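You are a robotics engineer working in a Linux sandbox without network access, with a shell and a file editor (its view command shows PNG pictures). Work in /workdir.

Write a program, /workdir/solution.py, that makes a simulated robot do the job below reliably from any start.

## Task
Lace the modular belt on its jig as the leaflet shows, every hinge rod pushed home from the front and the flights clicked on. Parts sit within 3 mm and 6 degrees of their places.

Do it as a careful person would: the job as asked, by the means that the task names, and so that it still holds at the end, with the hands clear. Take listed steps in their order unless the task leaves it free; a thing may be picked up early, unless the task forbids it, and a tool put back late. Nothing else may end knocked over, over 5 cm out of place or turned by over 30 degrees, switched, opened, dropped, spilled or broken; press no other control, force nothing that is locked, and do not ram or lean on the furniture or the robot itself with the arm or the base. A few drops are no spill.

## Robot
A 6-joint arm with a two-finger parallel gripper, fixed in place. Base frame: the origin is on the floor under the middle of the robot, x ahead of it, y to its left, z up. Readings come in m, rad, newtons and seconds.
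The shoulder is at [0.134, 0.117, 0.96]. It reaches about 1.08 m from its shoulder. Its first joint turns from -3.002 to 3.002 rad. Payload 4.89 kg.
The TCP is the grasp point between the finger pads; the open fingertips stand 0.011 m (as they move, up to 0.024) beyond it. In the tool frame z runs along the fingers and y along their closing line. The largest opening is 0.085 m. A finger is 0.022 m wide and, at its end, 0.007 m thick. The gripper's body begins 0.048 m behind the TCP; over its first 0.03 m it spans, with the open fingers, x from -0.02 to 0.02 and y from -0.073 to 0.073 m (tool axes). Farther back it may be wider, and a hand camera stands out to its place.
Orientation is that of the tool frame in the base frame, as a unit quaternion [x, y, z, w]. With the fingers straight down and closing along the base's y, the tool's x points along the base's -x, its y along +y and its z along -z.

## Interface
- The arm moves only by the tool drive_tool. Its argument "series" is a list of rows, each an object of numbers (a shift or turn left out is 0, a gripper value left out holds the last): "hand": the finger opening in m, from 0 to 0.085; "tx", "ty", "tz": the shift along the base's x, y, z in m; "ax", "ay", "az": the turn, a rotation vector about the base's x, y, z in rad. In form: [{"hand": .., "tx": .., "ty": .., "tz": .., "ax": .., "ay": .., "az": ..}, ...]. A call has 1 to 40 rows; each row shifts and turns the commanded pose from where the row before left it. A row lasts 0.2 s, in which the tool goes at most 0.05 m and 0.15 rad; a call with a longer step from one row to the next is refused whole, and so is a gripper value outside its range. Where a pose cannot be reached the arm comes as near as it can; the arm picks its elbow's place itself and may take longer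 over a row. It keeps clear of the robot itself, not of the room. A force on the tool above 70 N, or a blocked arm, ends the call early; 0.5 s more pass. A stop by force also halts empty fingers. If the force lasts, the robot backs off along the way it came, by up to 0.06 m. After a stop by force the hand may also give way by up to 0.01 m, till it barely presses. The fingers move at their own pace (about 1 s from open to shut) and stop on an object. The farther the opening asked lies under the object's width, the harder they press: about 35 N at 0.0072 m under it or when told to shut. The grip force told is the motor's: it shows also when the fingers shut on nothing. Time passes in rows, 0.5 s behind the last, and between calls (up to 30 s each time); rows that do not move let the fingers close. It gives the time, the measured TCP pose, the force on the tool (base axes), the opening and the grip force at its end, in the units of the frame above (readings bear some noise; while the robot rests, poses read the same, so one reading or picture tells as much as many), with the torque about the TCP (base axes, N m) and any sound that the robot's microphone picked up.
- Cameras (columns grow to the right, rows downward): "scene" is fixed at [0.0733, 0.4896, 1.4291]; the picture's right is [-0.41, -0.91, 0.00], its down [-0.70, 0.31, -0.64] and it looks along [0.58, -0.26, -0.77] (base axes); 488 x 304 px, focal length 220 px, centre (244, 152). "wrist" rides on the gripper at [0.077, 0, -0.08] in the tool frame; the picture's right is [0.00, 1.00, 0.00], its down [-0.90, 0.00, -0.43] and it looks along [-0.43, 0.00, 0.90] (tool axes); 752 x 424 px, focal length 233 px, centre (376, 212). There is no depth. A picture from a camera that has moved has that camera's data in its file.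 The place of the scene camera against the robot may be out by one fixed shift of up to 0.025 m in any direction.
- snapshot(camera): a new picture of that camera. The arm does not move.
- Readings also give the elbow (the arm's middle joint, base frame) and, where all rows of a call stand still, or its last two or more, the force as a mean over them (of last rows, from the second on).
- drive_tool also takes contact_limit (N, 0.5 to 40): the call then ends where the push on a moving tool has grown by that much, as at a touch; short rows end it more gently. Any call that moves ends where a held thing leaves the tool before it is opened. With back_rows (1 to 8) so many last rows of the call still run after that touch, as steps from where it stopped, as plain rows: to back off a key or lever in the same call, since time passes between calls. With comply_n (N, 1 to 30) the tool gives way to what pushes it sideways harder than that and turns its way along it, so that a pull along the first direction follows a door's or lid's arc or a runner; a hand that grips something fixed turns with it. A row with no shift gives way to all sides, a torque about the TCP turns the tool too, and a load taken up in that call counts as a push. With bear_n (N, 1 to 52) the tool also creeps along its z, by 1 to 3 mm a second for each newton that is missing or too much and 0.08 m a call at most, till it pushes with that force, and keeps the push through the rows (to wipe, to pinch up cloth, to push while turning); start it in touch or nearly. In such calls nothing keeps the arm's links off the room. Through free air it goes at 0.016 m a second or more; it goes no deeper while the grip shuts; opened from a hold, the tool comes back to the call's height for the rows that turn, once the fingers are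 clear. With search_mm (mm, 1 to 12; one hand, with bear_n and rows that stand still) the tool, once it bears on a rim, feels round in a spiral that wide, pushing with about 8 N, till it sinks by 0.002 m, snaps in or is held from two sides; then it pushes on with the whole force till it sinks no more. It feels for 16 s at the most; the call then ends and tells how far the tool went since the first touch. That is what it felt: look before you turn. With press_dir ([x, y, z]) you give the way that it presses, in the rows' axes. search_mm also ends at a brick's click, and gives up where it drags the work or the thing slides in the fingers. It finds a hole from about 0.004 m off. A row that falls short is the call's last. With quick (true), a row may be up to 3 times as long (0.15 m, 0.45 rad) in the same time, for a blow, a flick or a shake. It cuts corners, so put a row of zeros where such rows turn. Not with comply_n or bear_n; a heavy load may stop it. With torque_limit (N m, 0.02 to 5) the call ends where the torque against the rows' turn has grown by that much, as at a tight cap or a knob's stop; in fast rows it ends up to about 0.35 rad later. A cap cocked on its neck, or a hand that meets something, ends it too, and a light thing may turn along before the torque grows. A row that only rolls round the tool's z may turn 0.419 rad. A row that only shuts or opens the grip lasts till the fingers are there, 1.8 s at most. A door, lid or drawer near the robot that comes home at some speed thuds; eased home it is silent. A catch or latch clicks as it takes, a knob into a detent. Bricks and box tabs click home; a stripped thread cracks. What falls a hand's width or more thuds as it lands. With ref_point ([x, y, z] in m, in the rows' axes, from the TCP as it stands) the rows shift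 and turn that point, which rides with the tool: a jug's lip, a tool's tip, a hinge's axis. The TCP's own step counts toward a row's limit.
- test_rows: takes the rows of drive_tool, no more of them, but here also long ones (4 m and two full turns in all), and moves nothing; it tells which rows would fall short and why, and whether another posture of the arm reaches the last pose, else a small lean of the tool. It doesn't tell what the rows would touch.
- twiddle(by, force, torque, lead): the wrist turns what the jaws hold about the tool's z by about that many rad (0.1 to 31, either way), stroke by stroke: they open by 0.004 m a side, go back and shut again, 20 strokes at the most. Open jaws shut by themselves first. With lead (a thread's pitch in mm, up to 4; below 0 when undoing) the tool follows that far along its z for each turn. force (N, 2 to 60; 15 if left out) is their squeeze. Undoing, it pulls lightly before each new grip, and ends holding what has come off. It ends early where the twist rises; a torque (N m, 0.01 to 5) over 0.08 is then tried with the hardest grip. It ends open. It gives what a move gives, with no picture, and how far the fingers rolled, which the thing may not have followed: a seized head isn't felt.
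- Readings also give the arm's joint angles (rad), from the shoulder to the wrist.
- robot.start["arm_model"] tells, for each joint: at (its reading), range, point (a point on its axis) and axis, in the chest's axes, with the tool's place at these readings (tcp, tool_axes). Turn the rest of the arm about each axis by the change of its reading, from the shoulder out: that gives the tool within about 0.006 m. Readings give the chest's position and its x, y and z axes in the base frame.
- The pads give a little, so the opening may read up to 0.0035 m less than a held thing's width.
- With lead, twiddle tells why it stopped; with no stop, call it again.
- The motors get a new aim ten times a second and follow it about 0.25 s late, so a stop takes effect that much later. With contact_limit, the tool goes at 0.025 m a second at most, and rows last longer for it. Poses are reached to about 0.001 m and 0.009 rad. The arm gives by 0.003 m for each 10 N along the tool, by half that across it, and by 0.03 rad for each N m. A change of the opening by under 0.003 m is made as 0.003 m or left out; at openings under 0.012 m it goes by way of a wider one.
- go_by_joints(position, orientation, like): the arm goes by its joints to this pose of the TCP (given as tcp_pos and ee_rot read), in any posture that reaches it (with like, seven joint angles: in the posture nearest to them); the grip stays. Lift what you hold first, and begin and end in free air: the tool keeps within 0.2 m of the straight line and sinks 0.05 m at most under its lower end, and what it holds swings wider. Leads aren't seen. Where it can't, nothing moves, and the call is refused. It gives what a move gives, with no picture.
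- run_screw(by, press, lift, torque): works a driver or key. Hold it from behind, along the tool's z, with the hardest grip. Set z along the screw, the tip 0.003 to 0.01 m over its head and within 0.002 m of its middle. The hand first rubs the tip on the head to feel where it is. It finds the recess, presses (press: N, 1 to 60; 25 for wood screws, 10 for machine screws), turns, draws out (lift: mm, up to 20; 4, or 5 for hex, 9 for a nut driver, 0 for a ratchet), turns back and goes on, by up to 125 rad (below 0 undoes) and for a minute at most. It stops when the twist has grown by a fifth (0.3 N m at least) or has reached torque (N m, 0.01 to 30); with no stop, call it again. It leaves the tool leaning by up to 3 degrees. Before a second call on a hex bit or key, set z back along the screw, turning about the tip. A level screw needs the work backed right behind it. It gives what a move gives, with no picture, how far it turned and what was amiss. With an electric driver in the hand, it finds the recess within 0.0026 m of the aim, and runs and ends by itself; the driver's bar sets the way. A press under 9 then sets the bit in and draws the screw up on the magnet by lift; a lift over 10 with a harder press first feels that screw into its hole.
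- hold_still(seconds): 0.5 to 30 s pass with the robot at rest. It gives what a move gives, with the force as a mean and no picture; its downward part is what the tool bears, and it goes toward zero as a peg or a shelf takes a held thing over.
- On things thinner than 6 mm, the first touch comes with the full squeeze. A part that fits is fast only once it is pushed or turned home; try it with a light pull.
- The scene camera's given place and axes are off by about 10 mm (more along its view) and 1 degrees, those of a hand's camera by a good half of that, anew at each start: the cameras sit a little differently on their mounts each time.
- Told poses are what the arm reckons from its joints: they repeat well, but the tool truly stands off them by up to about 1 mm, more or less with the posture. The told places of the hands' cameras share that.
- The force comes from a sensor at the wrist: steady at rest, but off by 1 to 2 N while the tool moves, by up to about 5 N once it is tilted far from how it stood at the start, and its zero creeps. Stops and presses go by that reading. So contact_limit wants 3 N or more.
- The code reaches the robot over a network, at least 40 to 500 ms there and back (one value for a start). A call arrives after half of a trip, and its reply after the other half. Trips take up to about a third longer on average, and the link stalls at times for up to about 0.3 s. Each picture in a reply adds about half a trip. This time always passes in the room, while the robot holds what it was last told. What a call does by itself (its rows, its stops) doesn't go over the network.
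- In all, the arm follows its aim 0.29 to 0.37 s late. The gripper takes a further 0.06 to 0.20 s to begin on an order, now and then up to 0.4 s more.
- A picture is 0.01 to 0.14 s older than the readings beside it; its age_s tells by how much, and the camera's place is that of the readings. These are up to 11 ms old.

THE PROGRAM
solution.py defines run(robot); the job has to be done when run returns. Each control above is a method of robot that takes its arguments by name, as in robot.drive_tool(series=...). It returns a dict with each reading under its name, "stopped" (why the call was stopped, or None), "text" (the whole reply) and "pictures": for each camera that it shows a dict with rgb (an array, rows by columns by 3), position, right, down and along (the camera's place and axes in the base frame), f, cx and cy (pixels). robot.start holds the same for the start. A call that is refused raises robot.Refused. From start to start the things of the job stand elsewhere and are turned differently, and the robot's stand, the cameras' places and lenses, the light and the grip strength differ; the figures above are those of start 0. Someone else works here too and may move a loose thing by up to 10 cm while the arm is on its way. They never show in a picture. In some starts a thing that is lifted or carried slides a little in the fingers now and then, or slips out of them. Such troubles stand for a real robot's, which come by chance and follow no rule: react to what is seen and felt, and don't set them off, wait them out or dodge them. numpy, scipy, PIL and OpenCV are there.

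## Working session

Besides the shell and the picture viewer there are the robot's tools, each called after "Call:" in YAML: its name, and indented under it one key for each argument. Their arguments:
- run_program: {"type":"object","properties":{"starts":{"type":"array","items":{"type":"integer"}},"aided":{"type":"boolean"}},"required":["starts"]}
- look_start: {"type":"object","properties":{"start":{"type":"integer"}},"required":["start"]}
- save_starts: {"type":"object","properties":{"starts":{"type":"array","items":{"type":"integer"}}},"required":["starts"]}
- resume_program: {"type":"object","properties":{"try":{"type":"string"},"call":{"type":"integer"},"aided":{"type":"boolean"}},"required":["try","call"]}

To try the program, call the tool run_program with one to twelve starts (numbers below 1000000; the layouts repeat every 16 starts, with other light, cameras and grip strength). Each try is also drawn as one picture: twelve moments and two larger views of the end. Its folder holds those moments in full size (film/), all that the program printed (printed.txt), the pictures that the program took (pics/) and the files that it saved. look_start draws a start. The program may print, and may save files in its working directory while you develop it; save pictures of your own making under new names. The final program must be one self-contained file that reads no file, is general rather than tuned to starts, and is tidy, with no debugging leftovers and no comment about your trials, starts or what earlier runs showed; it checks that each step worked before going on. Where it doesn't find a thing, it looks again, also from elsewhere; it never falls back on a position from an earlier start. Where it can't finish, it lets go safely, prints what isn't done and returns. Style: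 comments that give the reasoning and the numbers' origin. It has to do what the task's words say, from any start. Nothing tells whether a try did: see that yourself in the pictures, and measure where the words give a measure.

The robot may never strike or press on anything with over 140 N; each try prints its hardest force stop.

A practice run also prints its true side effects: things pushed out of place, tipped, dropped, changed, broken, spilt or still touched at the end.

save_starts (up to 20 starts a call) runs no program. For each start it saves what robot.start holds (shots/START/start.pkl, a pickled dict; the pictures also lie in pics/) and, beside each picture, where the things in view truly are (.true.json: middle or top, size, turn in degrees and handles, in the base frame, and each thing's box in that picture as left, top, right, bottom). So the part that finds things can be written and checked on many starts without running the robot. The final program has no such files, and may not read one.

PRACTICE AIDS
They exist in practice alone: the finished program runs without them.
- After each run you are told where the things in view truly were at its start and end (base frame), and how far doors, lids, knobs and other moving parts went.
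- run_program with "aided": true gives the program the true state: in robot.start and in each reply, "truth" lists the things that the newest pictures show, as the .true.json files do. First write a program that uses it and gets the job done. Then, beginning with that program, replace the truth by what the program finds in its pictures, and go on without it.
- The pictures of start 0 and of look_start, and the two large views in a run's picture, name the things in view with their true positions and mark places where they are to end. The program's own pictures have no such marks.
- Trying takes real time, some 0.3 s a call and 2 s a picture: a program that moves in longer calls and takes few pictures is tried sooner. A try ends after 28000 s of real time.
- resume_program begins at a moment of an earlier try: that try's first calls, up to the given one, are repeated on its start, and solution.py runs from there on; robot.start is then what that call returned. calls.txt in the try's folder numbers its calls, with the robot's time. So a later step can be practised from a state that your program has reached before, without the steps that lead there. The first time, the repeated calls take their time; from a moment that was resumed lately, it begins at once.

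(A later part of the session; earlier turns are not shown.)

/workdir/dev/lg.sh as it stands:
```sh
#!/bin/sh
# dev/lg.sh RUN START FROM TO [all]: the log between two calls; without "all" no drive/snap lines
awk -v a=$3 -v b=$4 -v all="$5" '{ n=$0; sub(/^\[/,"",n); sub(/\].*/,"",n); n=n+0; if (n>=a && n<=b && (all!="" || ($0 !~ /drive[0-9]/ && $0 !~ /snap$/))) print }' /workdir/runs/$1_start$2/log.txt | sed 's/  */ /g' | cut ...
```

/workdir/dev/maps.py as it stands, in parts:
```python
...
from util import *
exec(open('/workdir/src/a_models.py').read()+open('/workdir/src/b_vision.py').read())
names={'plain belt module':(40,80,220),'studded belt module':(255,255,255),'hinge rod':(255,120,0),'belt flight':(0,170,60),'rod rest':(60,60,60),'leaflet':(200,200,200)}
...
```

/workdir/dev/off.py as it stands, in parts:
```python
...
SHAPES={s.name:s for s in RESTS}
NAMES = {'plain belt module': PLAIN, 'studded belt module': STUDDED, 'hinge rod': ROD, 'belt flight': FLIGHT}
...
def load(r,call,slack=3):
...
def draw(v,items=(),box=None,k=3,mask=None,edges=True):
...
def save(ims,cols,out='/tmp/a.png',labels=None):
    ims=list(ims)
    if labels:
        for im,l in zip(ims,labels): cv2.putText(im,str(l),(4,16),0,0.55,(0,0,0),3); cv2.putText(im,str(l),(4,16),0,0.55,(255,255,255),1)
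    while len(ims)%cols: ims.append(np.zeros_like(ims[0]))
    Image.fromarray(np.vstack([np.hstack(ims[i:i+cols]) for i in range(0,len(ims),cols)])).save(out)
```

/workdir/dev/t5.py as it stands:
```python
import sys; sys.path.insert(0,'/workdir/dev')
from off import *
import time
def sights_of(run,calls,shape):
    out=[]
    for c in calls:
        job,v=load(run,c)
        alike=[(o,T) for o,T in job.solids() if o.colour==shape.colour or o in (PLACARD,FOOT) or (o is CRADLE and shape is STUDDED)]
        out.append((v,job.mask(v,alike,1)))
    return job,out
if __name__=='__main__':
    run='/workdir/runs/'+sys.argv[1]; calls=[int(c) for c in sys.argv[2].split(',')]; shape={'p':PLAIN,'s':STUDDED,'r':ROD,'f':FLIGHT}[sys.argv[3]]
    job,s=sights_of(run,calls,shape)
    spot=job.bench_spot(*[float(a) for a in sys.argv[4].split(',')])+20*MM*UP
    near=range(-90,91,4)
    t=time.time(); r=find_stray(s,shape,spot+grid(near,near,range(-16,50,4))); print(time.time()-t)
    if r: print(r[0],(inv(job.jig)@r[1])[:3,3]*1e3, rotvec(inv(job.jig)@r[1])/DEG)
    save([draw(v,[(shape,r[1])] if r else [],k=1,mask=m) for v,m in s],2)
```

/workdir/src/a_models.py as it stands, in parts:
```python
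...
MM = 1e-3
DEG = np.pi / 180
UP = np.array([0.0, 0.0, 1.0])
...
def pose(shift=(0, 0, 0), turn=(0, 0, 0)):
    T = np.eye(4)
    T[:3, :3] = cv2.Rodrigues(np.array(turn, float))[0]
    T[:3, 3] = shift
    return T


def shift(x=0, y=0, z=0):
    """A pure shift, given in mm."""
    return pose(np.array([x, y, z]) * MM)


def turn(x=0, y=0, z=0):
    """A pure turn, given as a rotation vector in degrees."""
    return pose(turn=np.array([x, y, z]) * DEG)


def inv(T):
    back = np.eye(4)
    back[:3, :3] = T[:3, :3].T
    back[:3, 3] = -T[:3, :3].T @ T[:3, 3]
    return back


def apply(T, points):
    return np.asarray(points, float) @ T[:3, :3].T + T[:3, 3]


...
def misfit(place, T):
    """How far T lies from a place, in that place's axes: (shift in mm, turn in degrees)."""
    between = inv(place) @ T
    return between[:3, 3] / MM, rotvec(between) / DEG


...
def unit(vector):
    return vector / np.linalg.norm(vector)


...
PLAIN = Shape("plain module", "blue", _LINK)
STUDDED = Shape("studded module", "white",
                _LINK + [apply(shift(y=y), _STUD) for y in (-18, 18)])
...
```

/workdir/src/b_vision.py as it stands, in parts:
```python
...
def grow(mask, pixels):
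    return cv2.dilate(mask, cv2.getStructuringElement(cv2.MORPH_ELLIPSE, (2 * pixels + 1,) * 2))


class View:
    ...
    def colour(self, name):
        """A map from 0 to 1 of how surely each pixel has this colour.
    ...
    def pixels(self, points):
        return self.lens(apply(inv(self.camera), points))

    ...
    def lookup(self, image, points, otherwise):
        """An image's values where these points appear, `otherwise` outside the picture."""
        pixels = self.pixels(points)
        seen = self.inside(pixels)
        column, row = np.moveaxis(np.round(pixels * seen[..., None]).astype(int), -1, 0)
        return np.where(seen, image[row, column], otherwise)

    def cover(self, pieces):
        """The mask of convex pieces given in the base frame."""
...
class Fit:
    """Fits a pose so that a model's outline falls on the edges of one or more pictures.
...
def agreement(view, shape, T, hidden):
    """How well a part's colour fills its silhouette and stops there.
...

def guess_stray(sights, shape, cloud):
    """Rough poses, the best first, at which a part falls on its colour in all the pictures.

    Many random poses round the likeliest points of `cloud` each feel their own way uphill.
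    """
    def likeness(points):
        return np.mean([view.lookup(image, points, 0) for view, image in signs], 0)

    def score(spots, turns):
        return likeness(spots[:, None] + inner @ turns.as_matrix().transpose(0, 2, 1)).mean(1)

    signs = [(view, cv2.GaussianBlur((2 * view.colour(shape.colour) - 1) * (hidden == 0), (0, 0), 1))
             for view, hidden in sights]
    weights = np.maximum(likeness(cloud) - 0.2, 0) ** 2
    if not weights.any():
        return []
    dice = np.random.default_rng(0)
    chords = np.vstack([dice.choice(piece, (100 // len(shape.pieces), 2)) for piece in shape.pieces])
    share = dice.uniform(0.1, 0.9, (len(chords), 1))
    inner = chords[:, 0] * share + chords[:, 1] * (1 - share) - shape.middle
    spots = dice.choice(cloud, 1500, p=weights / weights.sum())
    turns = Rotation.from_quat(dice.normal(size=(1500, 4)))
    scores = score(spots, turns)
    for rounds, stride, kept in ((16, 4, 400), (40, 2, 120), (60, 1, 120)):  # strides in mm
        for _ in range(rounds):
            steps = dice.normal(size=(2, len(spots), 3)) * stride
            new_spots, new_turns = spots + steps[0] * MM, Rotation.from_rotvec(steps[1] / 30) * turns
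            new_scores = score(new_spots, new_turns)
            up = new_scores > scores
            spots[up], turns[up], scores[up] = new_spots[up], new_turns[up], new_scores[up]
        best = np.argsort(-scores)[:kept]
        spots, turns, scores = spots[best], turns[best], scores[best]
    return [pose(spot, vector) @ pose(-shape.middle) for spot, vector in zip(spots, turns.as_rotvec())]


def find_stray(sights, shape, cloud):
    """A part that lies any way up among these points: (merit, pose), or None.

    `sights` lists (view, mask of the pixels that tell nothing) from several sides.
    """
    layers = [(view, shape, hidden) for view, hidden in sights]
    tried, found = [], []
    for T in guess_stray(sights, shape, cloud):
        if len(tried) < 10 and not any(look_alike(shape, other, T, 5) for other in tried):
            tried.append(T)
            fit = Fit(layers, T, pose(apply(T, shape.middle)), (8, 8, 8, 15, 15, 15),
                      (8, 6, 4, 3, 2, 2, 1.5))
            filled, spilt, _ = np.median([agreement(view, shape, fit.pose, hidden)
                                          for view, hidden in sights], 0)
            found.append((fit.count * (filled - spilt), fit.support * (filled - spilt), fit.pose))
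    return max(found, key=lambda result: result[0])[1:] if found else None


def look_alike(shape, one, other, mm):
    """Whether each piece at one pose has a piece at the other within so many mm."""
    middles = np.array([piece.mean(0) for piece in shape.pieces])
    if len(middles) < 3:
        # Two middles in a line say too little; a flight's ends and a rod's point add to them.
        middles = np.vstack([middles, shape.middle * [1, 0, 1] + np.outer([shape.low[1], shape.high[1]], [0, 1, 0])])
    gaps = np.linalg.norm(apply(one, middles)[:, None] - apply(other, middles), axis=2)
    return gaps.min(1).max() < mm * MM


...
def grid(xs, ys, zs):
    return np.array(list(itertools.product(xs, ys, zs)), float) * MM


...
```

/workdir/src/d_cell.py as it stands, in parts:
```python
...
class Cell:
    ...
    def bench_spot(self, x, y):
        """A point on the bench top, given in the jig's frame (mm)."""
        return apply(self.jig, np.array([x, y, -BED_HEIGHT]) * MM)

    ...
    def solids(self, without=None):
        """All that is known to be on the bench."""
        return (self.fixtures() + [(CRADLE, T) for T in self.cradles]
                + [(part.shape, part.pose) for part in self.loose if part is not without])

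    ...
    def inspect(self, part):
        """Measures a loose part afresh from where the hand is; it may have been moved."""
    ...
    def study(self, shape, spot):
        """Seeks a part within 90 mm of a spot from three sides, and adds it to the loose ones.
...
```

```bash
cd /workdir; dev/lg.sh 017 11 30 160 | grep -v -E 'rod q=|flight q='; grep -n -i 'force' runs/017_start11/log.txt | cut -c1-300
```

```text
[32] plain module q=0.90 at [-107. 85.7 -17.4] yaw -83.1 tilt 0
[32] plain module q=0.90 at [ 3.4 121.8 -17.4] yaw -108.2 tilt 0
[32] plain module q=0.89 at [-94.5 -95.6 -16.9] yaw -222.7 tilt 1
[32] plain module q=0.85 at [-349.3 -101.3 -18. ] yaw -148.3 tilt 0
[32] studded module q=0.97 at [-208.3 -67.8 -15.1] yaw -167.3 tilt 0
[32] studded module q=0.94 at [-271.8 36.9 -14.5] yaw -38.4 tilt 0
[32] studded module q=0.89 at [-224.9 180.2 -14.9] yaw -11.5 tilt 0
[32] > clear_jig
[32] > check_belt
[32] > fit_part 0
[32] > pick plain module q=0.90 at [-107. 85.7 -17.4] yaw -83.1 tilt 0
[34] > inspect plain module q=0.90 at [-107. 85.7 -17.4] yaw -83.1 tilt 0
[35] plain module q=0.88 at [-106.2 86.3 -16.5] yaw -83.2 tilt 1 err [ 0.75 -0.86 2.26] yaw -0.2 tilt 0
[39] > lay_module 0
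[41] held: steady 284/0.95 [-0.28 0.22 4.28 0. -0.16 0.22] slid 285/0.94 [-0.32 0.22 4.35 0.04 -1.18 0.21] err [ 0.97 -0.84 0.99] yaw -0.2 tilt 2
[41] !! Trouble in lay_module : a plain module has slid in the fingers
[41] !! Trouble in fit_part : a plain module has slid in the fingers
[41] PRINT Looking again: a plain module has slid in the fingers.
[41] > free_hand
[43] > put_down
[45] > let_go 0.068
[48] > restock
[48] > take_stock
[60] plain module q=0.91 at [ 2.9 123.9 -17.2] yaw -108.1 tilt 0
[60] plain module q=0.89 at [-93.8 -94.8 -16.7] yaw -223.1 tilt 1
[60] plain module q=0.87 at [-120.2 140.9 -17.8] yaw -45.5 tilt 0
[60] plain module q=0.83 at [-349.2 -101.2 -17.9] yaw -148.3 tilt 0
[60] studded module q=0.94 at [-272.1 36.8 -14.6] yaw -38.4 tilt 1
[60] studded module q=0.93 at [-208.3 -67.6 -15.2] yaw -167.3 tilt 0
[60] studded module q=0.92 at [-225.1 180. -14.9] yaw -11.5 tilt 0
[60] > clear_jig
[60] > check_belt
[60] > fit_part 0
[60] > pick plain module q=0.89 at [-93.8 -94.8 -16.7] yaw -223.1 tilt 1
[62] > inspect plain module q=0.89 at [-93.8 -94.8 -16.7] yaw -223.1 tilt 1
[63] plain module q=0.86 at [-94.5 -95.1 -16.2] yaw -222.8 tilt 1 err [ 0.33 -0.03 2.37] yaw 0.2 tilt 0
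[67] > lay_module 0
[69] held: steady 272/0.90 [ 0. 0.48 0.87 0.07 -0.04 0.23] slid 278/0.91 [ 0.04 0.47 0.83 0.3 -0.23 0.31] err [ 1.2 -0.74 1.09] yaw -0.6 tilt 1
[71] > let_go 0.068
[74] > fit_part 1
[74] > pick studded module q=0.93 at [-208.3 -67.6 -15.2] yaw -167.3 tilt 0
[76] > inspect studded module q=0.93 at [-208.3 -67.6 -15.2] yaw -167.3 tilt 0
[77] studded module q=0.95 at [-208.5 -67.7 -14.2] yaw -167.2 tilt 0 err [ 0.43 -0.93 1.68] yaw -0.2 tilt 0
[81] > lay_module 1
[83] held: steady 208/0.72 [-0.13 0.25 6.57 0.03 -0.14 0.16] slid 234/0.78 [-0.11 0.25 6.44 0.08 -2.37 0.2 ] err [ 0.54 -0.94 0.94] yaw -0.2 tilt 2
[83] !! Trouble in lay_module : a studded module has slid in the fingers
[83] !! Trouble in fit_part : a studded module has slid in the fingers
[83] PRINT Looking again: a studded module has slid in the fingers.
[83] > free_hand
[85] > put_down
[87] > let_go 0.068
[90] > restock
[90] > take_stock
[102] plain module q=0.91 at [ 3.6 122.8 -17.4] yaw -108.1 tilt 0
[102] plain module q=0.87 at [-119.6 140.4 -17.9] yaw -45.2 tilt 0
[102] plain module q=0.85 at [-349.2 -101.3 -17.7] yaw -148.2 tilt 0
[102] studded module q=0.94 at [-241.5 -64.6 -14.5] yaw -44.8 tilt 0
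[102] studded module q=0.93 at [-272.1 36.8 -14.7] yaw -38.3 tilt 1
[102] studded module q=0.91 at [-225.1 180. -15. ] yaw -11.7 tilt 0
[102] > clear_jig
[102] > check_belt
[106] > fit_part 1
[106] > pick studded module q=0.94 at [-241.5 -64.6 -14.5] yaw -44.8 tilt 0
[108] > inspect studded module q=0.94 at [-241.5 -64.6 -14.5] yaw -44.8 tilt 0
[109] studded module q=0.95 at [-241.2 -65.4 -14. ] yaw -44.6 tilt 1 err [ 1. -1.11 2.01] yaw -0.6 tilt 0
[113] > lay_module 1
[115] held: steady 208/0.70 [ 0.09 0.24 5.75 -0.03 -0.15 0.03] slid 233/0.76 [ 0.25 0.23 5.5 -0.1 -2.48 -0.03] err [ 0.3 -0.55 1.36] yaw -0.4 tilt 3
[115] !! Trouble in lay_module : a studded module has slid in the fingers
[115] !! Trouble in fit_part : a studded module has slid in the fingers
[115] PRINT Looking again: a studded module has slid in the fingers.
[115] > free_hand
[117] > put_down
[119] > let_go 0.068
[122] > restock
[122] > take_stock
[134] plain module q=0.91 at [ 3.1 123.9 -17.3] yaw -108.0 tilt 0
[134] plain module q=0.85 at [-120.7 141.3 -17.9] yaw -45.5 tilt 0
[134] plain module q=0.85 at [-349.2 -101.4 -17.9] yaw -148.4 tilt 0
[134] studded module q=0.94 at [-272.5 37. -14.6] yaw -38.4 tilt 0
[134] studded module q=0.93 at [-239.7 -58.8 -14.4] yaw -45.8 tilt 0
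[134] studded module q=0.92 at [-225.6 180.3 -15. ] yaw -11.7 tilt 0
[134] > clear_jig
[134] > check_belt
[138] > fit_part 1
[138] > pick studded module q=0.93 at [-239.7 -58.8 -14.4] yaw -45.8 tilt 0
[140] > inspect studded module q=0.93 at [-239.7 -58.8 -14.4] yaw -45.8 tilt 0
[141] studded module q=0.96 at [-239.7 -59.8 -14.1] yaw -45.6 tilt 1 err [ 1.07 -0.19 1.83] yaw -0.6 tilt 0
[145] > lay_module 1
[147] held: steady 231/0.75 [-0.17 0.11 0.57 0.01 -0.07 -0.05] slid 233/0.76 [-0.25 0.11 0.65 -0. -0.56 -0.07] err [ 1.35 -0.97 1.16] yaw 0.0 tilt 1
[151] > let_go 0.068
[154] > fit_part 2
[154] > pick plain module q=0.91 at [ 3.1 123.9 -17.3] yaw -108.0 tilt 0
[156] > inspect plain module q=0.91 at [ 3.1 123.9 -17.3] yaw -108.0 tilt 0
[157] plain module q=0.90 at [ 3.7 122.7 -16.4] yaw -108.5 tilt 1 err [ 1.1 -1.2 2.13] yaw -0.5 tilt 0
163:[87]     drive24 {'contact_limit': 4} t=200.9 p=[-241.3  -58.5   10.2] F=[-0.2 -0.2  5.4] w=46.1/0.4 stops so far: 1, the hardest at 70 N | stopped in row 24: the force on the tool passed its limit at 70 N (the readings are from after the stop); the commanded pose is now the measured one 
```

```bash
cd /workdir; dev/lg.sh 017 11 80 92 all;  sed -n '80,92p' runs/017_start11/calls.txt | cut -c1-200; dev/lg.sh 017 9 48 130 | grep -v -E 'rod q=|flight q='
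```

```text
[80] drive3 t=180.6 p=[-209.1 -67.3 -1.8] F=[ 0.1 -0.1 0. ] w=56.0/25.4 
[81] drive5 t=182.4 p=[-208.7 -67.3 41. ] F=[-0.4 -0. -1.1] w=56.0/26.3 
[81] > lay_module 1
[82] drive25 t=188.3 p=[-79.9 -0.5 54.2] F=[-0.1 -0.1 -0.9] w=56.0/24.8 
[83] snap
[83] held: steady 208/0.72 [-0.13 0.25 6.57 0.03 -0.14 0.16] slid 234/0.78 [-0.11 0.25 6.44 0.08 -2.37 0.2 ] err [ 0.54 -0.94 0.94] yaw -0.2 tilt 2
[83] !! Trouble in lay_module : a studded module has slid in the fingers
[83] !! Trouble in fit_part : a studded module has slid in the fingers
[83] PRINT Looking again: a studded module has slid in the fingers.
[83] > free_hand
[84] drive6 t=190.8 p=[-80. -0.4 54.2] F=[ 0.1 0.1 -1. ] w=56.0/24.4 
[85] drive4 t=192.5 p=[-79.8 -0.5 74.2] F=[ 0.1 0.4 -0.5] w=56.0/24.1 
[85] > put_down
[86] drive10 t=195.4 p=[-241.4 -59.7 50.3] F=[-0.1 0.3 -0.4] w=56.0/23.2 
[87] drive24 {'contact_limit': 4} t=200.9 p=[-241.3 -58.5 10.2] F=[-0.2 -0.2 5.4] w=46.1/0.4 stops so far: 1, the hardest at 70 N | stopped in row 24: the force on the tool passed its limit at 70 N (the readings are from
[87] > let_go 0.068
[88] drive3 t=202.7 p=[-241.5 -58.2 7.9] F=[-0.3 -0. -0. ] w=67.8/0.1 stops so far: 1, the hardest at 70 N 
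[89] drive5 t=204.6 p=[-241.7 -58.7 51. ] F=[-0.1 0.3 -0.5] w=67.8/0.0 stops so far: 1, the hardest at 70 N 
[90] drive3 t=206.4 p=[-241.6 -58.6 50.9] F=[-0.2 0.5 -0. ] w=85.1/0.1 stops so far: 1, the hardest at 70 N 
[90] > restock
[90] > take_stock
[91] drive27 t=212.7 p=[ 0.2 -27.9 137.3] F=[-0.6 0.5 -0.3] w=85.1/0.0 stops so far: 1, the hardest at 70 N 
[92] snap
80 180.6 s drive_tool
81 182.4 s drive_tool
82 188.3 s drive_tool
83 188.5 s snapshot
84 190.8 s drive_tool
85 192.5 s drive_tool
86 195.4 s drive_tool
87 200.9 s drive_tool
88 202.7 s drive_tool
89 204.6 s drive_tool
90 206.4 s drive_tool
91 212.7 s drive_tool
92 212.9 s snapshot
[50] seated 0 [ 0.75 -0.09 1.39]
[50] > fit_part 1
[50] > pick studded module q=0.90 at [-29.3 72.8 -13.2] yaw -224.6 tilt 1
[52] > inspect studded module q=0.90 at [-29.3 72.8 -13.2] yaw -224.6 tilt 1
[53] !! Trouble in inspect : a studded module is no longer where it was
[53] !! Trouble in pick : a studded module is no longer where it was
[53] !! Trouble in fit_part : a studded module is no longer where it was
[53] PRINT Looking again: a studded module is no longer where it was.
[53] > free_hand
[56] > restock
[56] > study studded module [-29.3 72.8 -13.2]
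[62] studied: 0.09 NOTHING
[62] > take_stock
[74] plain module q=0.92 at [-276.2 -145.8 -17.2] yaw -44.5 tilt 1
[74] plain module q=0.87 at [-494.3 15.2 -17.4] yaw 66.3 tilt 0
[74] plain module q=0.87 at [115.3 98.5 -17.4] yaw -17.7 tilt 0
[74] studded module q=0.94 at [-122. -105.5 -14.2] yaw -88.1 tilt 0
[74] studded module q=0.90 at [ 20.3 142. -13.9] yaw -226.5 tilt 0
[74] studded module q=0.90 at [-337.9 -46.9 -14.4] yaw -223.3 tilt 1
[74] > study studded module [ 20.3 142. -13.9]
[80] studied: 0.08 NOTHING
[80] > study studded module [ -0. 0. -24.]
[86] studied: 0.09 NOTHING
[86] > study studded module [-130. 0. -24.]
[92] studied: 0.04 NOTHING
[92] > study studded module [130. 0. -24.]
[98] studied: 0.05 NOTHING
[98] > study studded module [274.1 -48.6 -5.3]
[105] studied: 0.12 NOTHING
[105] > study studded module [209.7 -26.4 -5.4]
[111] studied: 0.11 NOTHING
[111] > clear_jig
[111] > check_belt
[115] > fit_part 1
[115] > pick studded module q=0.94 at [-122. -105.5 -14.2] yaw -88.1 tilt 0
[117] > inspect studded module q=0.94 at [-122. -105.5 -14.2] yaw -88.1 tilt 0
[118] studded module q=0.93 at [-122.3 -106.1 -13.7] yaw -88.2 tilt 0 err [ 0.83 -0.08 1.32] yaw -0.2 tilt 0
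[121] > lay_module 1
[123] held: steady 237/0.68 [-0.24 -0.05 0.99 -0.04 -0.05 0.09] slid 236/0.68 [-0.4 -0.07 1.24 -0.17 -0.31 0.03] err [ 0.22 -0.44 0.64] yaw -0.1 tilt 1
[127] > let_go 0.068
[130] > fit_part 2
[130] > pick plain module q=0.87 at [115.3 98.5 -17.4] yaw -17.7 tilt 0
```

```bash
cd /workdir; cat > /tmp/v.py <<'EOF'
import sys; sys.path.insert(0,'/workdir/dev')
from off import *
ims=[]
for r,c in (('017_start7',155),('017_start7',192),('017_start7',119),('017_start7',144),('017_start4',124),('017_start4',135)):
    job,v=load('/workdir/runs/'+r,c); ims.append(draw(v,[],k=1))
save(ims,2)
EOF
python3 /tmp/v.py
```

```text
(no output)
```

View /tmp/a.png

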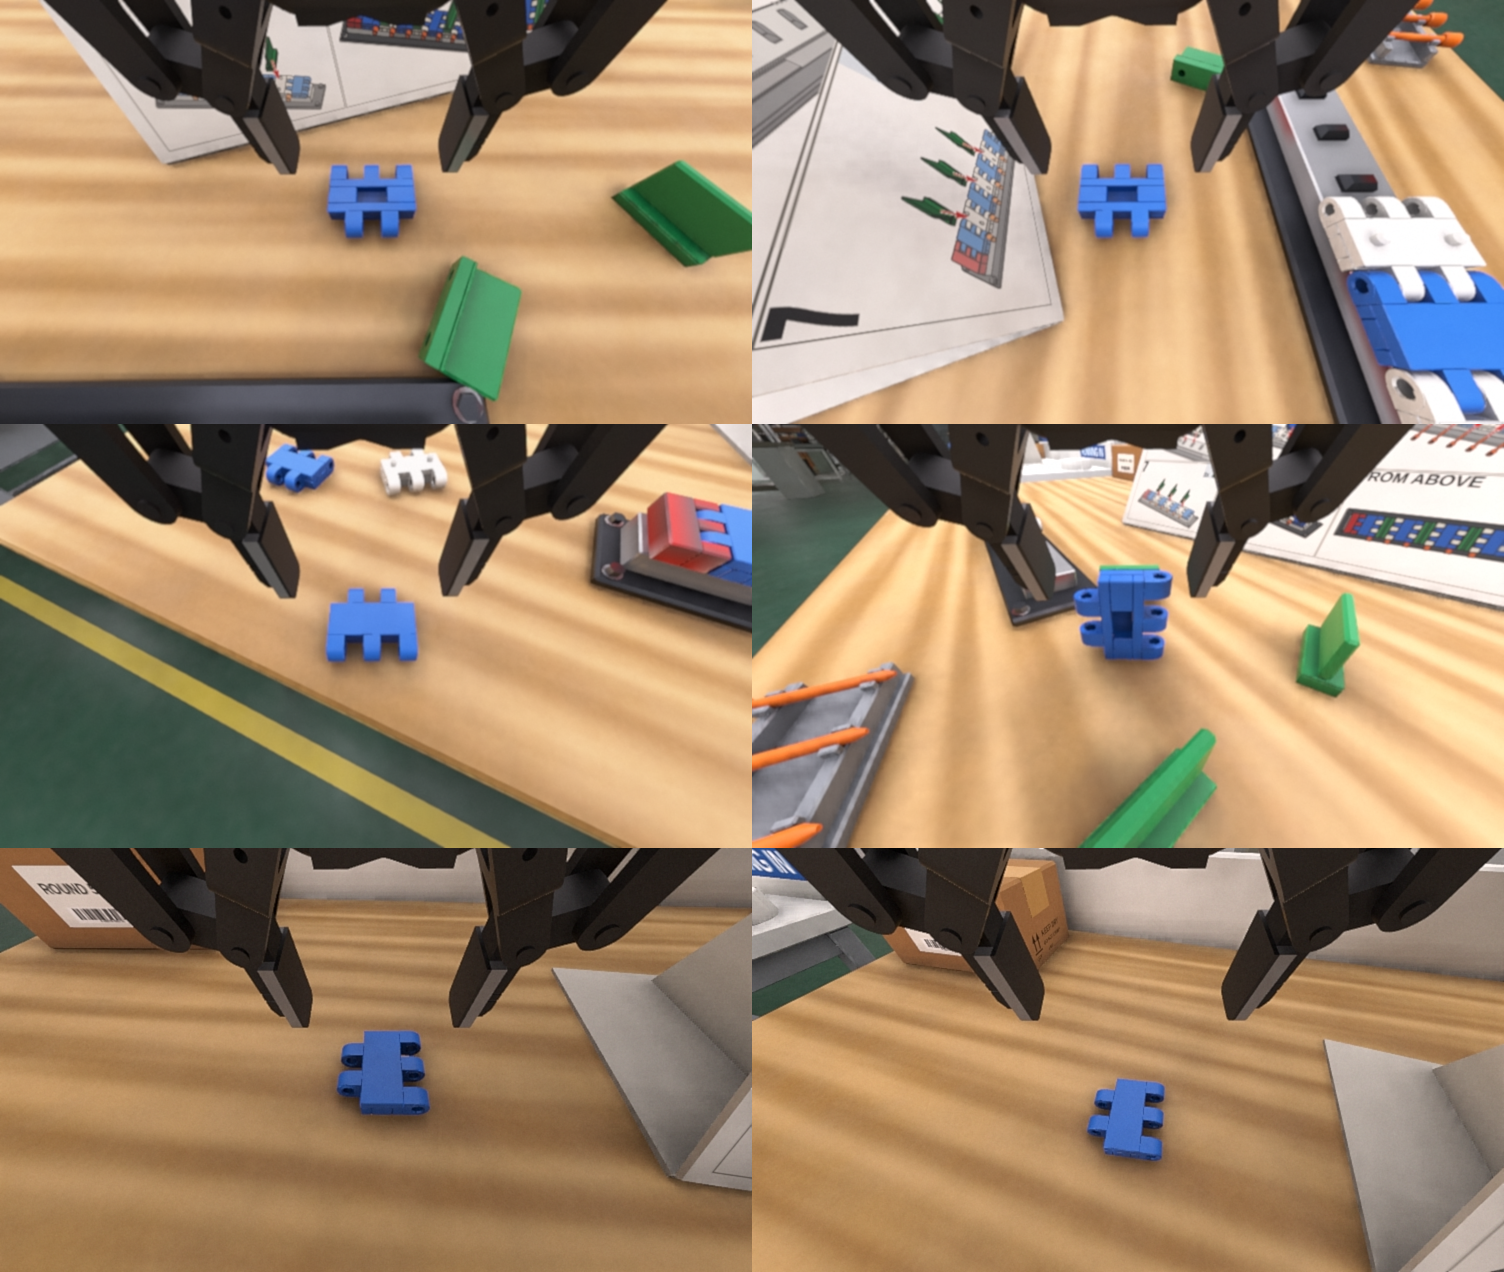

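```bash
cd /workdir; python3 - <<'EOF'
p='src/b_vision.py'
s=open(p).read()
i=s.index('def guess_stray('); j=s.index('def find_stray(')
s=s[:i]+'''def guess_stray(sights, shape, cloud):
    """Rough poses, the best first, at which a part stays within its colour in all the pictures.

    Many random poses round the likeliest points of `cloud` each feel their own way downhill.
    """
    def strayed(points):
        return np.mean([view.lookup(image, points, 1) for view, image in maps], 0)

    def costs_of(spots, turns):
        return strayed(spots[:, None] + skin @ turns.as_matrix().transpose(0, 2, 1)).mean(1)

    # A point costs nothing on the colour, 1 where it is hidden, and 1 more for each pixel beside.
    maps = []
    for view, hidden in sights:
        coloured = (view.colour(shape.colour) > 0.5) & (hidden == 0)
        beside = cv2.distanceTransform(np.uint8(~coloured & (hidden == 0)), cv2.DIST_L2, 3)
        maps.append((view, ~coloured + np.minimum(beside, 12)))
    cloud = cloud[strayed(cloud) < 0.7]
    if len(cloud) < 5:
        return []
    dice = np.random.default_rng(0)
    chords = np.vstack([dice.choice(piece, (120 // len(shape.pieces), 2)) for piece in shape.pieces])
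    share = dice.beta(0.3, 0.3, (len(chords), 1))  # mostly near the pieces' corners
    skin = chords[:, 0] * share + chords[:, 1] * (1 - share) - shape.middle
    spots, turns = dice.choice(cloud, 2000), Rotation.from_quat(dice.normal(size=(2000, 4)))
    costs = costs_of(spots, turns)
    for rounds, stride, kept in ((20, 5, 600), (40, 2.5, 200), (80, 1, 200)):  # strides in mm
        for k in range(rounds):
            steps = dice.normal(size=(len(spots), 3)) * stride
            new_spots = spots + steps * MM * (k % 2 == 0)
            new_turns = Rotation.from_rotvec(steps / 25 * (k % 2)) * turns
            new_costs = costs_of(new_spots, new_turns)
            down = new_costs < costs
            spots[down], turns[down], costs[down] = new_spots[down], new_turns[down], new_costs[down]
        best = np.argsort(costs)[:kept]
        spots, turns, costs = spots[best], turns[best], costs[best]
    return [pose(spot, vector) @ pose(-shape.middle) for spot, vector in zip(spots, turns.as_rotvec())]


'''+s[j:]
open(p,'w').write(s)
EOF
cat > dev/t6.py <<'EOF'
# replay all study() calls of some runs offline: python3 dev/t6.py 017_start3 ...
import sys,re; sys.path.insert(0,'/workdir/dev')
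from off import *
import time
def studies(run):
    L=open(run+'/log.txt').read().split('\n'); out=[]
    for i,l in enumerate(L):
        m=re.match(r'\[(\d+)\]\s*> study (.*?) \[(.*)\]',l)
        if m:
            calls=[]
            for k in L[i+1:]:
                if 'studied:' in k or 'Trouble' in k: break
                if k.endswith('snap'): calls.append(int(k[1:k.index(']')]))
            out.append((SHAPES[m[2]],[float(a) for a in m[3].split()],calls,k))
    return out
def replay(run,shape,xy,calls):
    views=[]
    for c in calls:
        job,v=load(run,c); views.append(v)
    job.views=lambda *a:views
    n=len(job.loose); res={}
    global find_stray
    import off
    f0=off.find_stray
    def spy(sights,*a):
        res['sights']=sights; res['r']=f0(sights,*a); return res['r']
    off.find_stray=spy
    try: job.study(shape,apply(job.jig,np.array(xy)*MM))
    finally: off.find_stray=f0
    return job,views,res,(job.loose[-1] if len(job.loose)>n else None)
def truth_near(job,views,shape,spot):
    th=[t for v in views if v.truth for t in (v.truth['things'] if isinstance(v.truth,dict) else v.truth) if NAMES.get(t['name']) is shape]
    known=[apply(T,s.middle) for s,T in job.solids() if s is shape]
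    th=[t for t in th if np.abs((np.array(t['centre'])-spot)[:2]).max()<0.1]
    return th,known
if __name__=='__main__':
    ims=[];labels=[]
    for a in sys.argv[1:]:
        name,_,sel=a.partition(':'); run='/workdir/runs/'+name
        for k,(shape,xy,calls,line) in enumerate(studies(run)):
            if sel and str(calls[0] if calls else -1) not in sel.split(','): continue
            if len(calls)<2: continue
            t=time.time(); job,views,res,part=replay(run,shape,xy,calls)
            if part: job.loose.remove(part)
            th,known=truth_near(job,views,shape,apply(job.jig,np.array(xy)*MM))
            th={tuple(t['centre']):t for t in th if all(np.linalg.norm(np.array(t['centre'])-q)>0.008 for q in known)}
            r=res.get('r')
            txt=f"{name} {calls} {shape.name} {xy[:2]} {time.time()-t:.0f}s merit {r and round(float(r[0]),2)}"
            if part: txt+=f" FOUND {(apply(inv(job.jig),part.middle)*1e3).round(0)} tilt {np.arccos(np.clip(part.pose[2,2],-1,1))/DEG:.0f}"
            for t in th.values(): txt+=f" | true {(apply(inv(job.jig),t['centre'])*1e3).round(0)} tilt {t.get('tilt')}"
            print(txt,flush=True)
            if sel:
                for v,m in res['sights']:
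                    c=v.pixels(part.middle if part else apply(job.jig,np.array(xy)*MM)).astype(int); c=np.clip(c,[120,100],[752-120,424-100])
                    ims.append(draw(v,[(shape,part.pose if part else r[1])] if r else [],(c[0]-120,c[1]-100,c[0]+120,c[1]+100),2,m)); labels.append(f"{name[4:]} {calls[0]}")
                while len(ims)%3: ims.append(ims[-1]*0); labels.append('')
    if ims: save(ims,3,labels=labels)
EOF
(python3 dev/t6.py 017_start3:110,128,134,140,147,153 017_start4:135,152 > /tmp/o1 &  python3 dev/t6.py 017_start7 017_start9:58,76,82,88,94 > /tmp/o2; wait); cat /tmp/o1 /tmp/o2
```

```text
017_start3 [110, 112, 114] studded module [-160.8, 85.1] 2s merit 0.07 | true [-197.   99.  -15.] tilt 0
017_start3 [128, 130, 132] studded module [-197.3, 100.3] 2s merit 0.07 | true [-197.   99.  -15.] tilt 0
017_start3 [134, 136, 138] studded module [0.0, 0.0] 2s merit 0.07
017_start3 [140, 142, 145] studded module [-130.0, 0.0] 2s merit 0.08
017_start3 [147, 149, 151] studded module [130.0, 0.0] 2s merit 0.05
017_start3 [153, 155, 157] studded module [428.8, -34.8] 2s merit 0.02
017_start4 [135, 137, 140] plain module [-264.0, 325.7] 2s merit 0.09 | true [-268.  328.  -18.] tilt 0
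017_start4 [152, 154, 155] plain module [-267.9, 328.4] 2s merit 0.13 | true [-268.  328.  -18.] tilt 0
017_start7 [74, 76, 78] plain module [36.1, -90.1] 2s merit 0.09 | true [  42. -101.  -19.] tilt 0
017_start7 [92, 94, 96] plain module [42.9, -100.8] 2s merit 0.09 | true [  42. -101.  -19.] tilt 0
017_start7 [98, 100, 103] plain module [0.0, 0.0] 2s merit 0.8 FOUND [  43. -101.  -17.] tilt 1
017_start9 [58, 60, 62] studded module [-29.3, 72.8] 2s merit 0.07 | true [ 19. 143. -15.] tilt 0
017_start9 [76, 78, 80] studded module [20.3, 142.0] 2s merit 0.05 | true [ 19. 143. -15.] tilt 0
017_start9 [82, 84, 86] studded module [-0.0, 0.0] 2s merit 0.12
017_start9 [88, 90, 92] studded module [-130.0, 0.0] 2s merit 0.04
017_start9 [94, 96, 98] studded module [130.0, 0.0] 2s merit 0.1
```

```bash
cd /workdir; cat > /tmp/v.py <<'EOF'
import sys; sys.path.insert(0,'/workdir/dev')
from off import *
ims=[]
for r,c0,cs,shape,xy in (('017_start3',126,(128,130,132),STUDDED,(-197,100)),('017_start7',90,(92,94,96),PLAIN,(42,-100))):
    job,v=load('/workdir/runs/'+r,c0)
    part=min([p for p in job.loose if p.shape is shape],key=lambda p:np.linalg.norm(p.middle-job.bench_spot(*xy)))
    for c in cs:
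        job,v=load('/workdir/runs/'+r,c); cc=v.pixels(part.middle).astype(int)
        print(c,v.file,cc,(inv(v.told)@job.arm.pose)[:3,3]*1e3, json.load(open(v.file[:-4]+'.json')).get('age_s'))
        f=Fit([(v,shape,v.blocked)],part.pose,pose(part.middle),(8,8,8,15,15,15),(8,6,4,3,2,2,1.5)); print(f.moved,f.support)
        ims.append(draw(v,[(shape,part.pose)],(cc[0]-80,cc[1]-60,cc[0]+80,cc[1]+60),k=3))
save(ims,3)
EOF
python3 /tmp/v.py; dev/lg.sh 017 3 126 132 all | tail -8
```

```text
128 /workdir/runs/017_start3/pics/155_wrist.png [374 151] [  0.71  33.92 105.83] 0.102
[ 0.02  0.16  0.55 -0.37  0.58  0.08] 0.897119341563786
130 /workdir/runs/017_start3/pics/158_wrist.png [375 154] [  0.03  34.91 106.51] 0.102
[ 0.08  0.09  1.21  0.03 -0.28 -0.17] 0.8955823293172691
132 /workdir/runs/017_start3/pics/161_wrist.png [372 150] [ -0.76  34.19 105.82] 0.095
[-0.04 -0.03  0.77  0.15  0.16 -0.01] 0.9609375
92 /workdir/runs/017_start7/pics/116_wrist.png [379 156] [  0.32  34.96 105.92] 0.033
[-0.08  0.06  1.17 -2.15  1.07 -0.18] 0.9488372093023256
94 /workdir/runs/017_start7/pics/119_wrist.png [378 157] [ -0.49  34.5  105.93] 0.041
[ 0.05  0.11  0.66  1.11 -1.98 -0.28] 0.9253112033195021
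96 /workdir/runs/017_start7/pics/121_wrist.png [378 154] [ -0.32  34.12 105.88] 0.024
[ 0.21  0.09 -0.16  1.53 -1.32  0.27] 0.8916666666666667
[127] drive12 t=262.1 p=[-202.3 109.6 86.2] F=[-0. 0.4 -0.8] w=85.3/0.0 
[128] snap
[129] drive21 t=267.3 p=[-204.1 92.4 85.8] F=[ 0.2 0.9 -0.4] w=85.3/0.0 
[130] snap
[131] drive39 t=276.1 p=[-185.5 100.3 86.6] F=[ 0.6 -0.1 -0.3] w=85.3/0.0 
[132] snap
[132] studied: 0.16 NOTHING
[132] > study studded module [ 0. 0. -24.]
```

View /tmp/a.png

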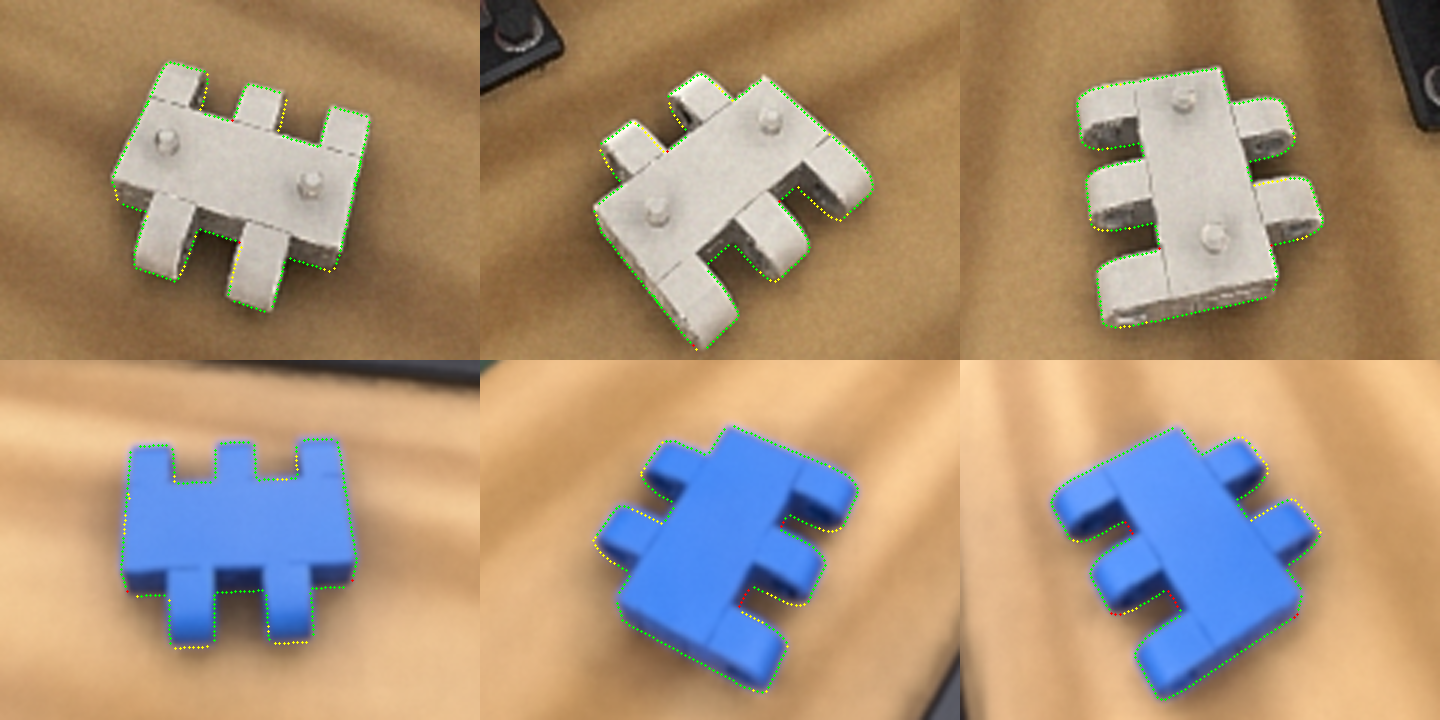

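```bash
cd /workdir; cat > /tmp/v.py <<'EOF'
import sys; sys.path.insert(0,'/workdir/dev')
from off import *
from t5 import sights_of
r,c0,cs,shape,xy=('017_start7',90,(92,94,96),PLAIN,(42,-100))
job,v=load('/workdir/runs/'+r,c0)
part=min([p for p in job.loose if p.shape is shape],key=lambda p:np.linalg.norm(p.middle-job.bench_spot(*xy)))
job,s=sights_of('/workdir/runs/'+r,cs,shape)
near=range(-90,91,4); spot=job.bench_spot(*xy)+20*MM*UP
g=guess_stray(s,shape,spot+grid(near,near,range(-16,50,4)))
for T in g[:12]:
    print(*misfit(part.pose,T),(apply(T,shape.middle)-part.middle)*1e3)
layers=[(v,shape,h) for v,h in s]
for T in g[:3]+[part.pose]:
    fit=Fit(layers,T,pose(apply(T,shape.middle)),(8,8,8,15,15,15),(8,6,4,3,2,2,1.5)); print(fit.support,fit.count,*misfit(part.pose,fit.pose),[np.round(agreement(v,shape,fit.pose,h),2) for v,h in s])
EOF
python3 /tmp/v.py
```

```text
[-1.08  4.52 -1.7 ] [-38.48  75.92 -78.22] [ 1.17  5.64 -7.12]
[-0.65  5.1  -2.49] [-35.5   77.53 -76.2 ] [ 1.03  6.22 -7.97]
[-0.98  3.48 -2.53] [-38.82  75.43 -76.75] [ 2.    5.27 -7.97]
[-0.93  3.93 -2.02] [-38.99  75.45 -77.64] [ 1.68  5.51 -7.44]
[-0.7   4.93 -2.7 ] [-36.31  78.27 -75.28] [ 1.11  6.16 -8.31]
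[-0.75  4.38 -2.51] [-41.55  75.37 -78.16] [ 1.36  6.02 -8.03]
[-0.66  4.02 -4.02] [-38.9   76.36 -72.43] [ 1.61  6.06 -9.64]
[-0.57  3.71 -2.23] [-37.88  73.38 -77.76] [ 1.99  5.7  -7.41]
[-0.93  5.7  -2.26] [-34.47  79.55 -74.82] [ 0.45  6.28 -7.92]
[-0.26  4.6  -3.82] [-36.86  77.27 -74.37] [ 1.54  6.46 -9.38]
[-0.59  4.91 -1.39] [-37.53  77.74 -76.58] [ 1.18  6.24 -6.98]
[-0.05  3.95 -2.81] [-38.37  76.79 -72.6 ] [ 2.05  6.47 -8.44]
0.18793503480278423 81 [-0.61  4.3  -8.96] [-38.49  68.31 -71.87] [array([0.98, 0.61, 1.  ]), array([0.91, 0.42, 1.  ]), array([0.84, 0.45, 1.  ])]
0.19813519813519814 85 [-0.75  4.38 -9.44] [-38.56  68.42 -72.04] [array([0.98, 0.61, 1.  ]), array([0.91, 0.43, 1.  ]), array([0.84, 0.45, 1.  ])]
0.19907407407407407 86 [-0.63  4.35 -9.13] [-38.55  68.32 -71.89] [array([0.98, 0.6 , 1.  ]), array([0.91, 0.43, 1.  ]), array([0.84, 0.45, 1.  ])]
0.9052333804809052 640 [0.28 0.08 0.44] [-0.29 -0.82 -0.13] [array([0.87, 0.  , 1.  ]), array([0.89, 0.  , 1.  ]), array([0.88, 0.  , 1.  ])]
```

```bash
cd /workdir; python3 - <<'EOF'
p='src/b_vision.py'
s=open(p).read()
i=s.index('def guess_stray('); j=s.index('def look_alike(')
s=s[:i]+'''def guess_stray(sights, shape, cloud):
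    """Rough poses, the best first, at which a part fills its colour's patch in all the pictures.

    Many random poses round the densest spot of that colour each feel their own way downhill.
    """
    def strayed(points):
        return np.mean([view.lookup(image, points, 1) for view, image in maps], 0)

    def costs_of(spots, turns):
        points = spots[:, None] + skin @ turns.as_matrix().transpose(0, 2, 1)
        short = [np.clip(extents - (view.pixels(points) @ compass).max(1), 0, 12).mean(1)
                 for view, extents in patches]
        sunk = np.clip(floor - points[..., 2].min(1), 0, None) / MM
        return strayed(points).mean(1) + np.mean(short, 0) / 3 + sunk / 5

    # A point costs nothing on the colour, 1 where it is hidden, and 1 more for each pixel beside.
    maps = []
    for view, hidden in sights:
        coloured = (view.colour(shape.colour) > 0.5) & (hidden == 0)
        beside = cv2.distanceTransform(np.uint8(~coloured & (hidden == 0)), cv2.DIST_L2, 3)
        maps.append((view, ~coloured + np.minimum(beside, 12)))
    floor, cloud = cloud[:, 2].min() - 5 * MM, cloud[strayed(cloud) < 0.7]
    if len(cloud) < 5:
        return []
    dice = np.random.default_rng(0)
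    near = np.linalg.norm(dice.choice(cloud, (100, 1)) - cloud, axis=2) < 40 * MM
    cloud = cloud[near[(near @ (1 - strayed(cloud))).argmax()]]
    # The part must also reach as far as that patch does, in each of twelve directions.
    compass = np.array([[np.cos(a), np.sin(a)] for a in np.arange(12) * np.pi / 6]).T
    patches = []
    for view, image in maps:
        pixels = np.argwhere((image == 0) & (grow(view.cover([cloud]), 4) > 0))[:, ::-1]
        patches += [(view, (pixels @ compass).max(0))] if len(pixels) else []
    chords = np.vstack([dice.choice(piece, (120 // len(shape.pieces), 2)) for piece in shape.pieces])
    share = dice.beta(0.3, 0.3, (len(chords), 1))  # mostly near the pieces' corners
    skin = chords[:, 0] * share + chords[:, 1] * (1 - share) - shape.middle
    spots, turns = dice.choice(cloud, 2000), Rotation.from_quat(dice.normal(size=(2000, 4)))
    costs = costs_of(spots, turns)
    for rounds, stride, kept in ((20, 5, 600), (40, 2.5, 200), (80, 1, 200)):  # strides in mm
        for k in range(rounds):
            steps = dice.normal(size=(len(spots), 3)) * stride
            new_spots = spots + steps * MM * (k % 2 == 0)
            new_turns = Rotation.from_rotvec(steps / 25 * (k % 2)) * turns
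            new_costs = costs_of(new_spots, new_turns)
            down = new_costs < costs
            spots[down], turns[down], costs[down] = new_spots[down], new_turns[down], new_costs[down]
        best = np.argsort(costs)[:kept]
        spots, turns, costs = spots[best], turns[best], costs[best]
    return [pose(spot, vector) @ pose(-shape.middle) for spot, vector in zip(spots, turns.as_rotvec())]


def find_stray(sights, shape, cloud):
    """A part that lies any way up among these points: (merit, pose), or None.

    `sights` lists (view, mask of the pixels that tell nothing) from several sides.
    """
    layers = [(view, shape, hidden) for view, hidden in sights]
    tried, found = [], []
    for T in guess_stray(sights, shape, cloud):
        if len(tried) < 10 and not any(look_alike(shape, other, T, 5) for other in tried):
            tried.append(T)
            fit = Fit(layers, T, pose(apply(T, shape.middle)), (8, 8, 8, 15, 15, 15),
                      (8, 6, 4, 3, 2, 2, 1.5))
            filled, spilt, _ = np.median([agreement(view, shape, fit.pose, hidden)
                                          for view, hidden in sights], 0)
            found.append((fit.count * (filled - spilt), fit.support * (filled - spilt), fit.pose))
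    return max(found, key=lambda result: result[0])[1:] if found else None


'''+s[j:]
open(p,'w').write(s)
EOF
(python3 dev/t6.py 017_start3:110,128,134,140,147,153 017_start4:135,152 > /tmp/o1 &  python3 dev/t6.py 017_start7 017_start9:58,76,82,88,94 > /tmp/o2; wait); cat /tmp/o1 /tmp/o2
```

```text
017_start3 [110, 112, 114] studded module [-160.8, 85.1] 3s merit 0.84 FOUND [-197.  100.  -14.] tilt 0 | true [-197.   99.  -15.] tilt 0
017_start3 [128, 130, 132] studded module [-197.3, 100.3] 4s merit 0.88 FOUND [-197.  100.  -13.] tilt 0 | true [-197.   99.  -15.] tilt 0
017_start3 [134, 136, 138] studded module [0.0, 0.0] 3s merit 0.16
017_start3 [140, 142, 145] studded module [-130.0, 0.0] 4s merit 0.86 FOUND [-197.  100.  -19.] tilt 180
017_start3 [147, 149, 151] studded module [130.0, 0.0] 3s merit 0.16
017_start3 [153, 155, 157] studded module [428.8, -34.8] 3s merit 0.09
017_start4 [135, 137, 140] plain module [-264.0, 325.7] 3s merit 0.88 FOUND [-268.  328.  -17.] tilt 180 | true [-268.  328.  -18.] tilt 0
017_start4 [152, 154, 155] plain module [-267.9, 328.4] 3s merit 0.9 FOUND [-268.  328.  -17.] tilt 180 | true [-268.  328.  -18.] tilt 0
017_start7 [74, 76, 78] plain module [36.1, -90.1] 3s merit 0.8 FOUND [  43. -101.  -17.] tilt 1 | true [  42. -101.  -19.] tilt 0
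017_start7 [92, 94, 96] plain module [42.9, -100.8] 4s merit 0.8 FOUND [  43. -101.  -17.] tilt 179 | true [  42. -101.  -19.] tilt 0
017_start7 [98, 100, 103] plain module [0.0, 0.0] 3s merit 0.8 FOUND [  43. -101.  -17.] tilt 179
017_start9 [58, 60, 62] studded module [-29.3, 72.8] 4s merit 0.76 FOUND [ 20. 143. -14.] tilt 0 | true [ 19. 143. -15.] tilt 0
017_start9 [76, 78, 80] studded module [20.3, 142.0] 4s merit 0.85 FOUND [ 20. 143. -14.] tilt 1 | true [ 19. 143. -15.] tilt 0
017_start9 [82, 84, 86] studded module [-0.0, 0.0] 3s merit 0.79 FOUND [ 19. 143. -14.] tilt 0
017_start9 [88, 90, 92] studded module [-130.0, 0.0] 3s merit 0.18
017_start9 [94, 96, 98] studded module [130.0, 0.0] 3s merit 0.02
```

```bash
cd /workdir; cat > /tmp/v.py <<'EOF'
import sys,re; sys.path.insert(0,'/workdir/dev')
from off import *
def contrast(view,under):
    light=view.rgb.sum(2)
    pocket=view.lookup(light,apply(under,grid(range(-4,5,2),range(-8,9,2),[0])),np.nan)
    face=view.lookup(light,apply(under,grid((-9,9),range(-24,25,4),[0])),np.nan)
    return np.percentile(pocket,15)/np.median(face), pocket.mean()/np.median(face)
for run in sorted(glob.glob('/workdir/runs/017_start*')):
    L=open(run+'/log.txt').read().split('\n'); out=[]
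    for i,l in enumerate(L):
        if '> inspect' in l and 'module' in l and 'Trouble' not in L[i+2]:
            c=int(L[i+1][1:L[i+1].index(']')]); job,v=load(run,c)
            part=min([p for p in job.loose if p.shape in(PLAIN,STUDDED)],key=lambda p:np.linalg.norm(p.middle-job.arm.pose[:3,3]))
            job.inspect(part)
            T=part.pose; F=T@shift(z=7)@turn(x=180)@shift(z=-7)
            under=max((T,F),key=lambda T:-T[:3,2]@unit(v.camera[:3,3]-T[:3,3]))
            out.append(f"{part.shape.colour[0]}{L[i+2].split()[-1]}:{contrast(v,under)[0]:.2f}")
    print(run[-7:],' '.join(out))
EOF
python3 /tmp/v.py
```

```text
start11 b0:0.98 b0:1.00 w0:0.99 w0:0.99 w0:0.98 b0:0.98 w0:0.98 b0:0.99 w0:0.99 b0:0.99
start13 b0:0.99 w0:0.97 b0:0.99 w0:0.99 b0:0.99 w0:0.97 b0:0.99 b0:0.98 b0:0.99
_start3 b0:0.98 w0:0.99 b0:0.98 w0:0.98 w0:0.99 b0:0.96
_start4 b0:0.97 w0:1.00 b0:0.98 w0:1.00 b0:0.98 w0:0.98 b0:0.99
_start6 b0:0.97 w0:0.98 b0:0.96 w0:0.99 b0:0.98 w0:1.00 b0:0.97
_start7 b0:0.99 w0:1.00 b0:0.99 b0:0.99 w0:1.00 b90:0.41 b180:0.30 b180:0.33 b180:0.37 b180:0.33 b180:0.36
_start8 b0:0.97 w0:0.95 b0:0.98 w0:0.99 b0:1.00 b0:0.98 w0:0.99 w0:0.98 w0:0.99 b0:0.99
_start9 b0:0.97 w0:0.99 b0:0.99 w0:0.98 b0:0.96
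```

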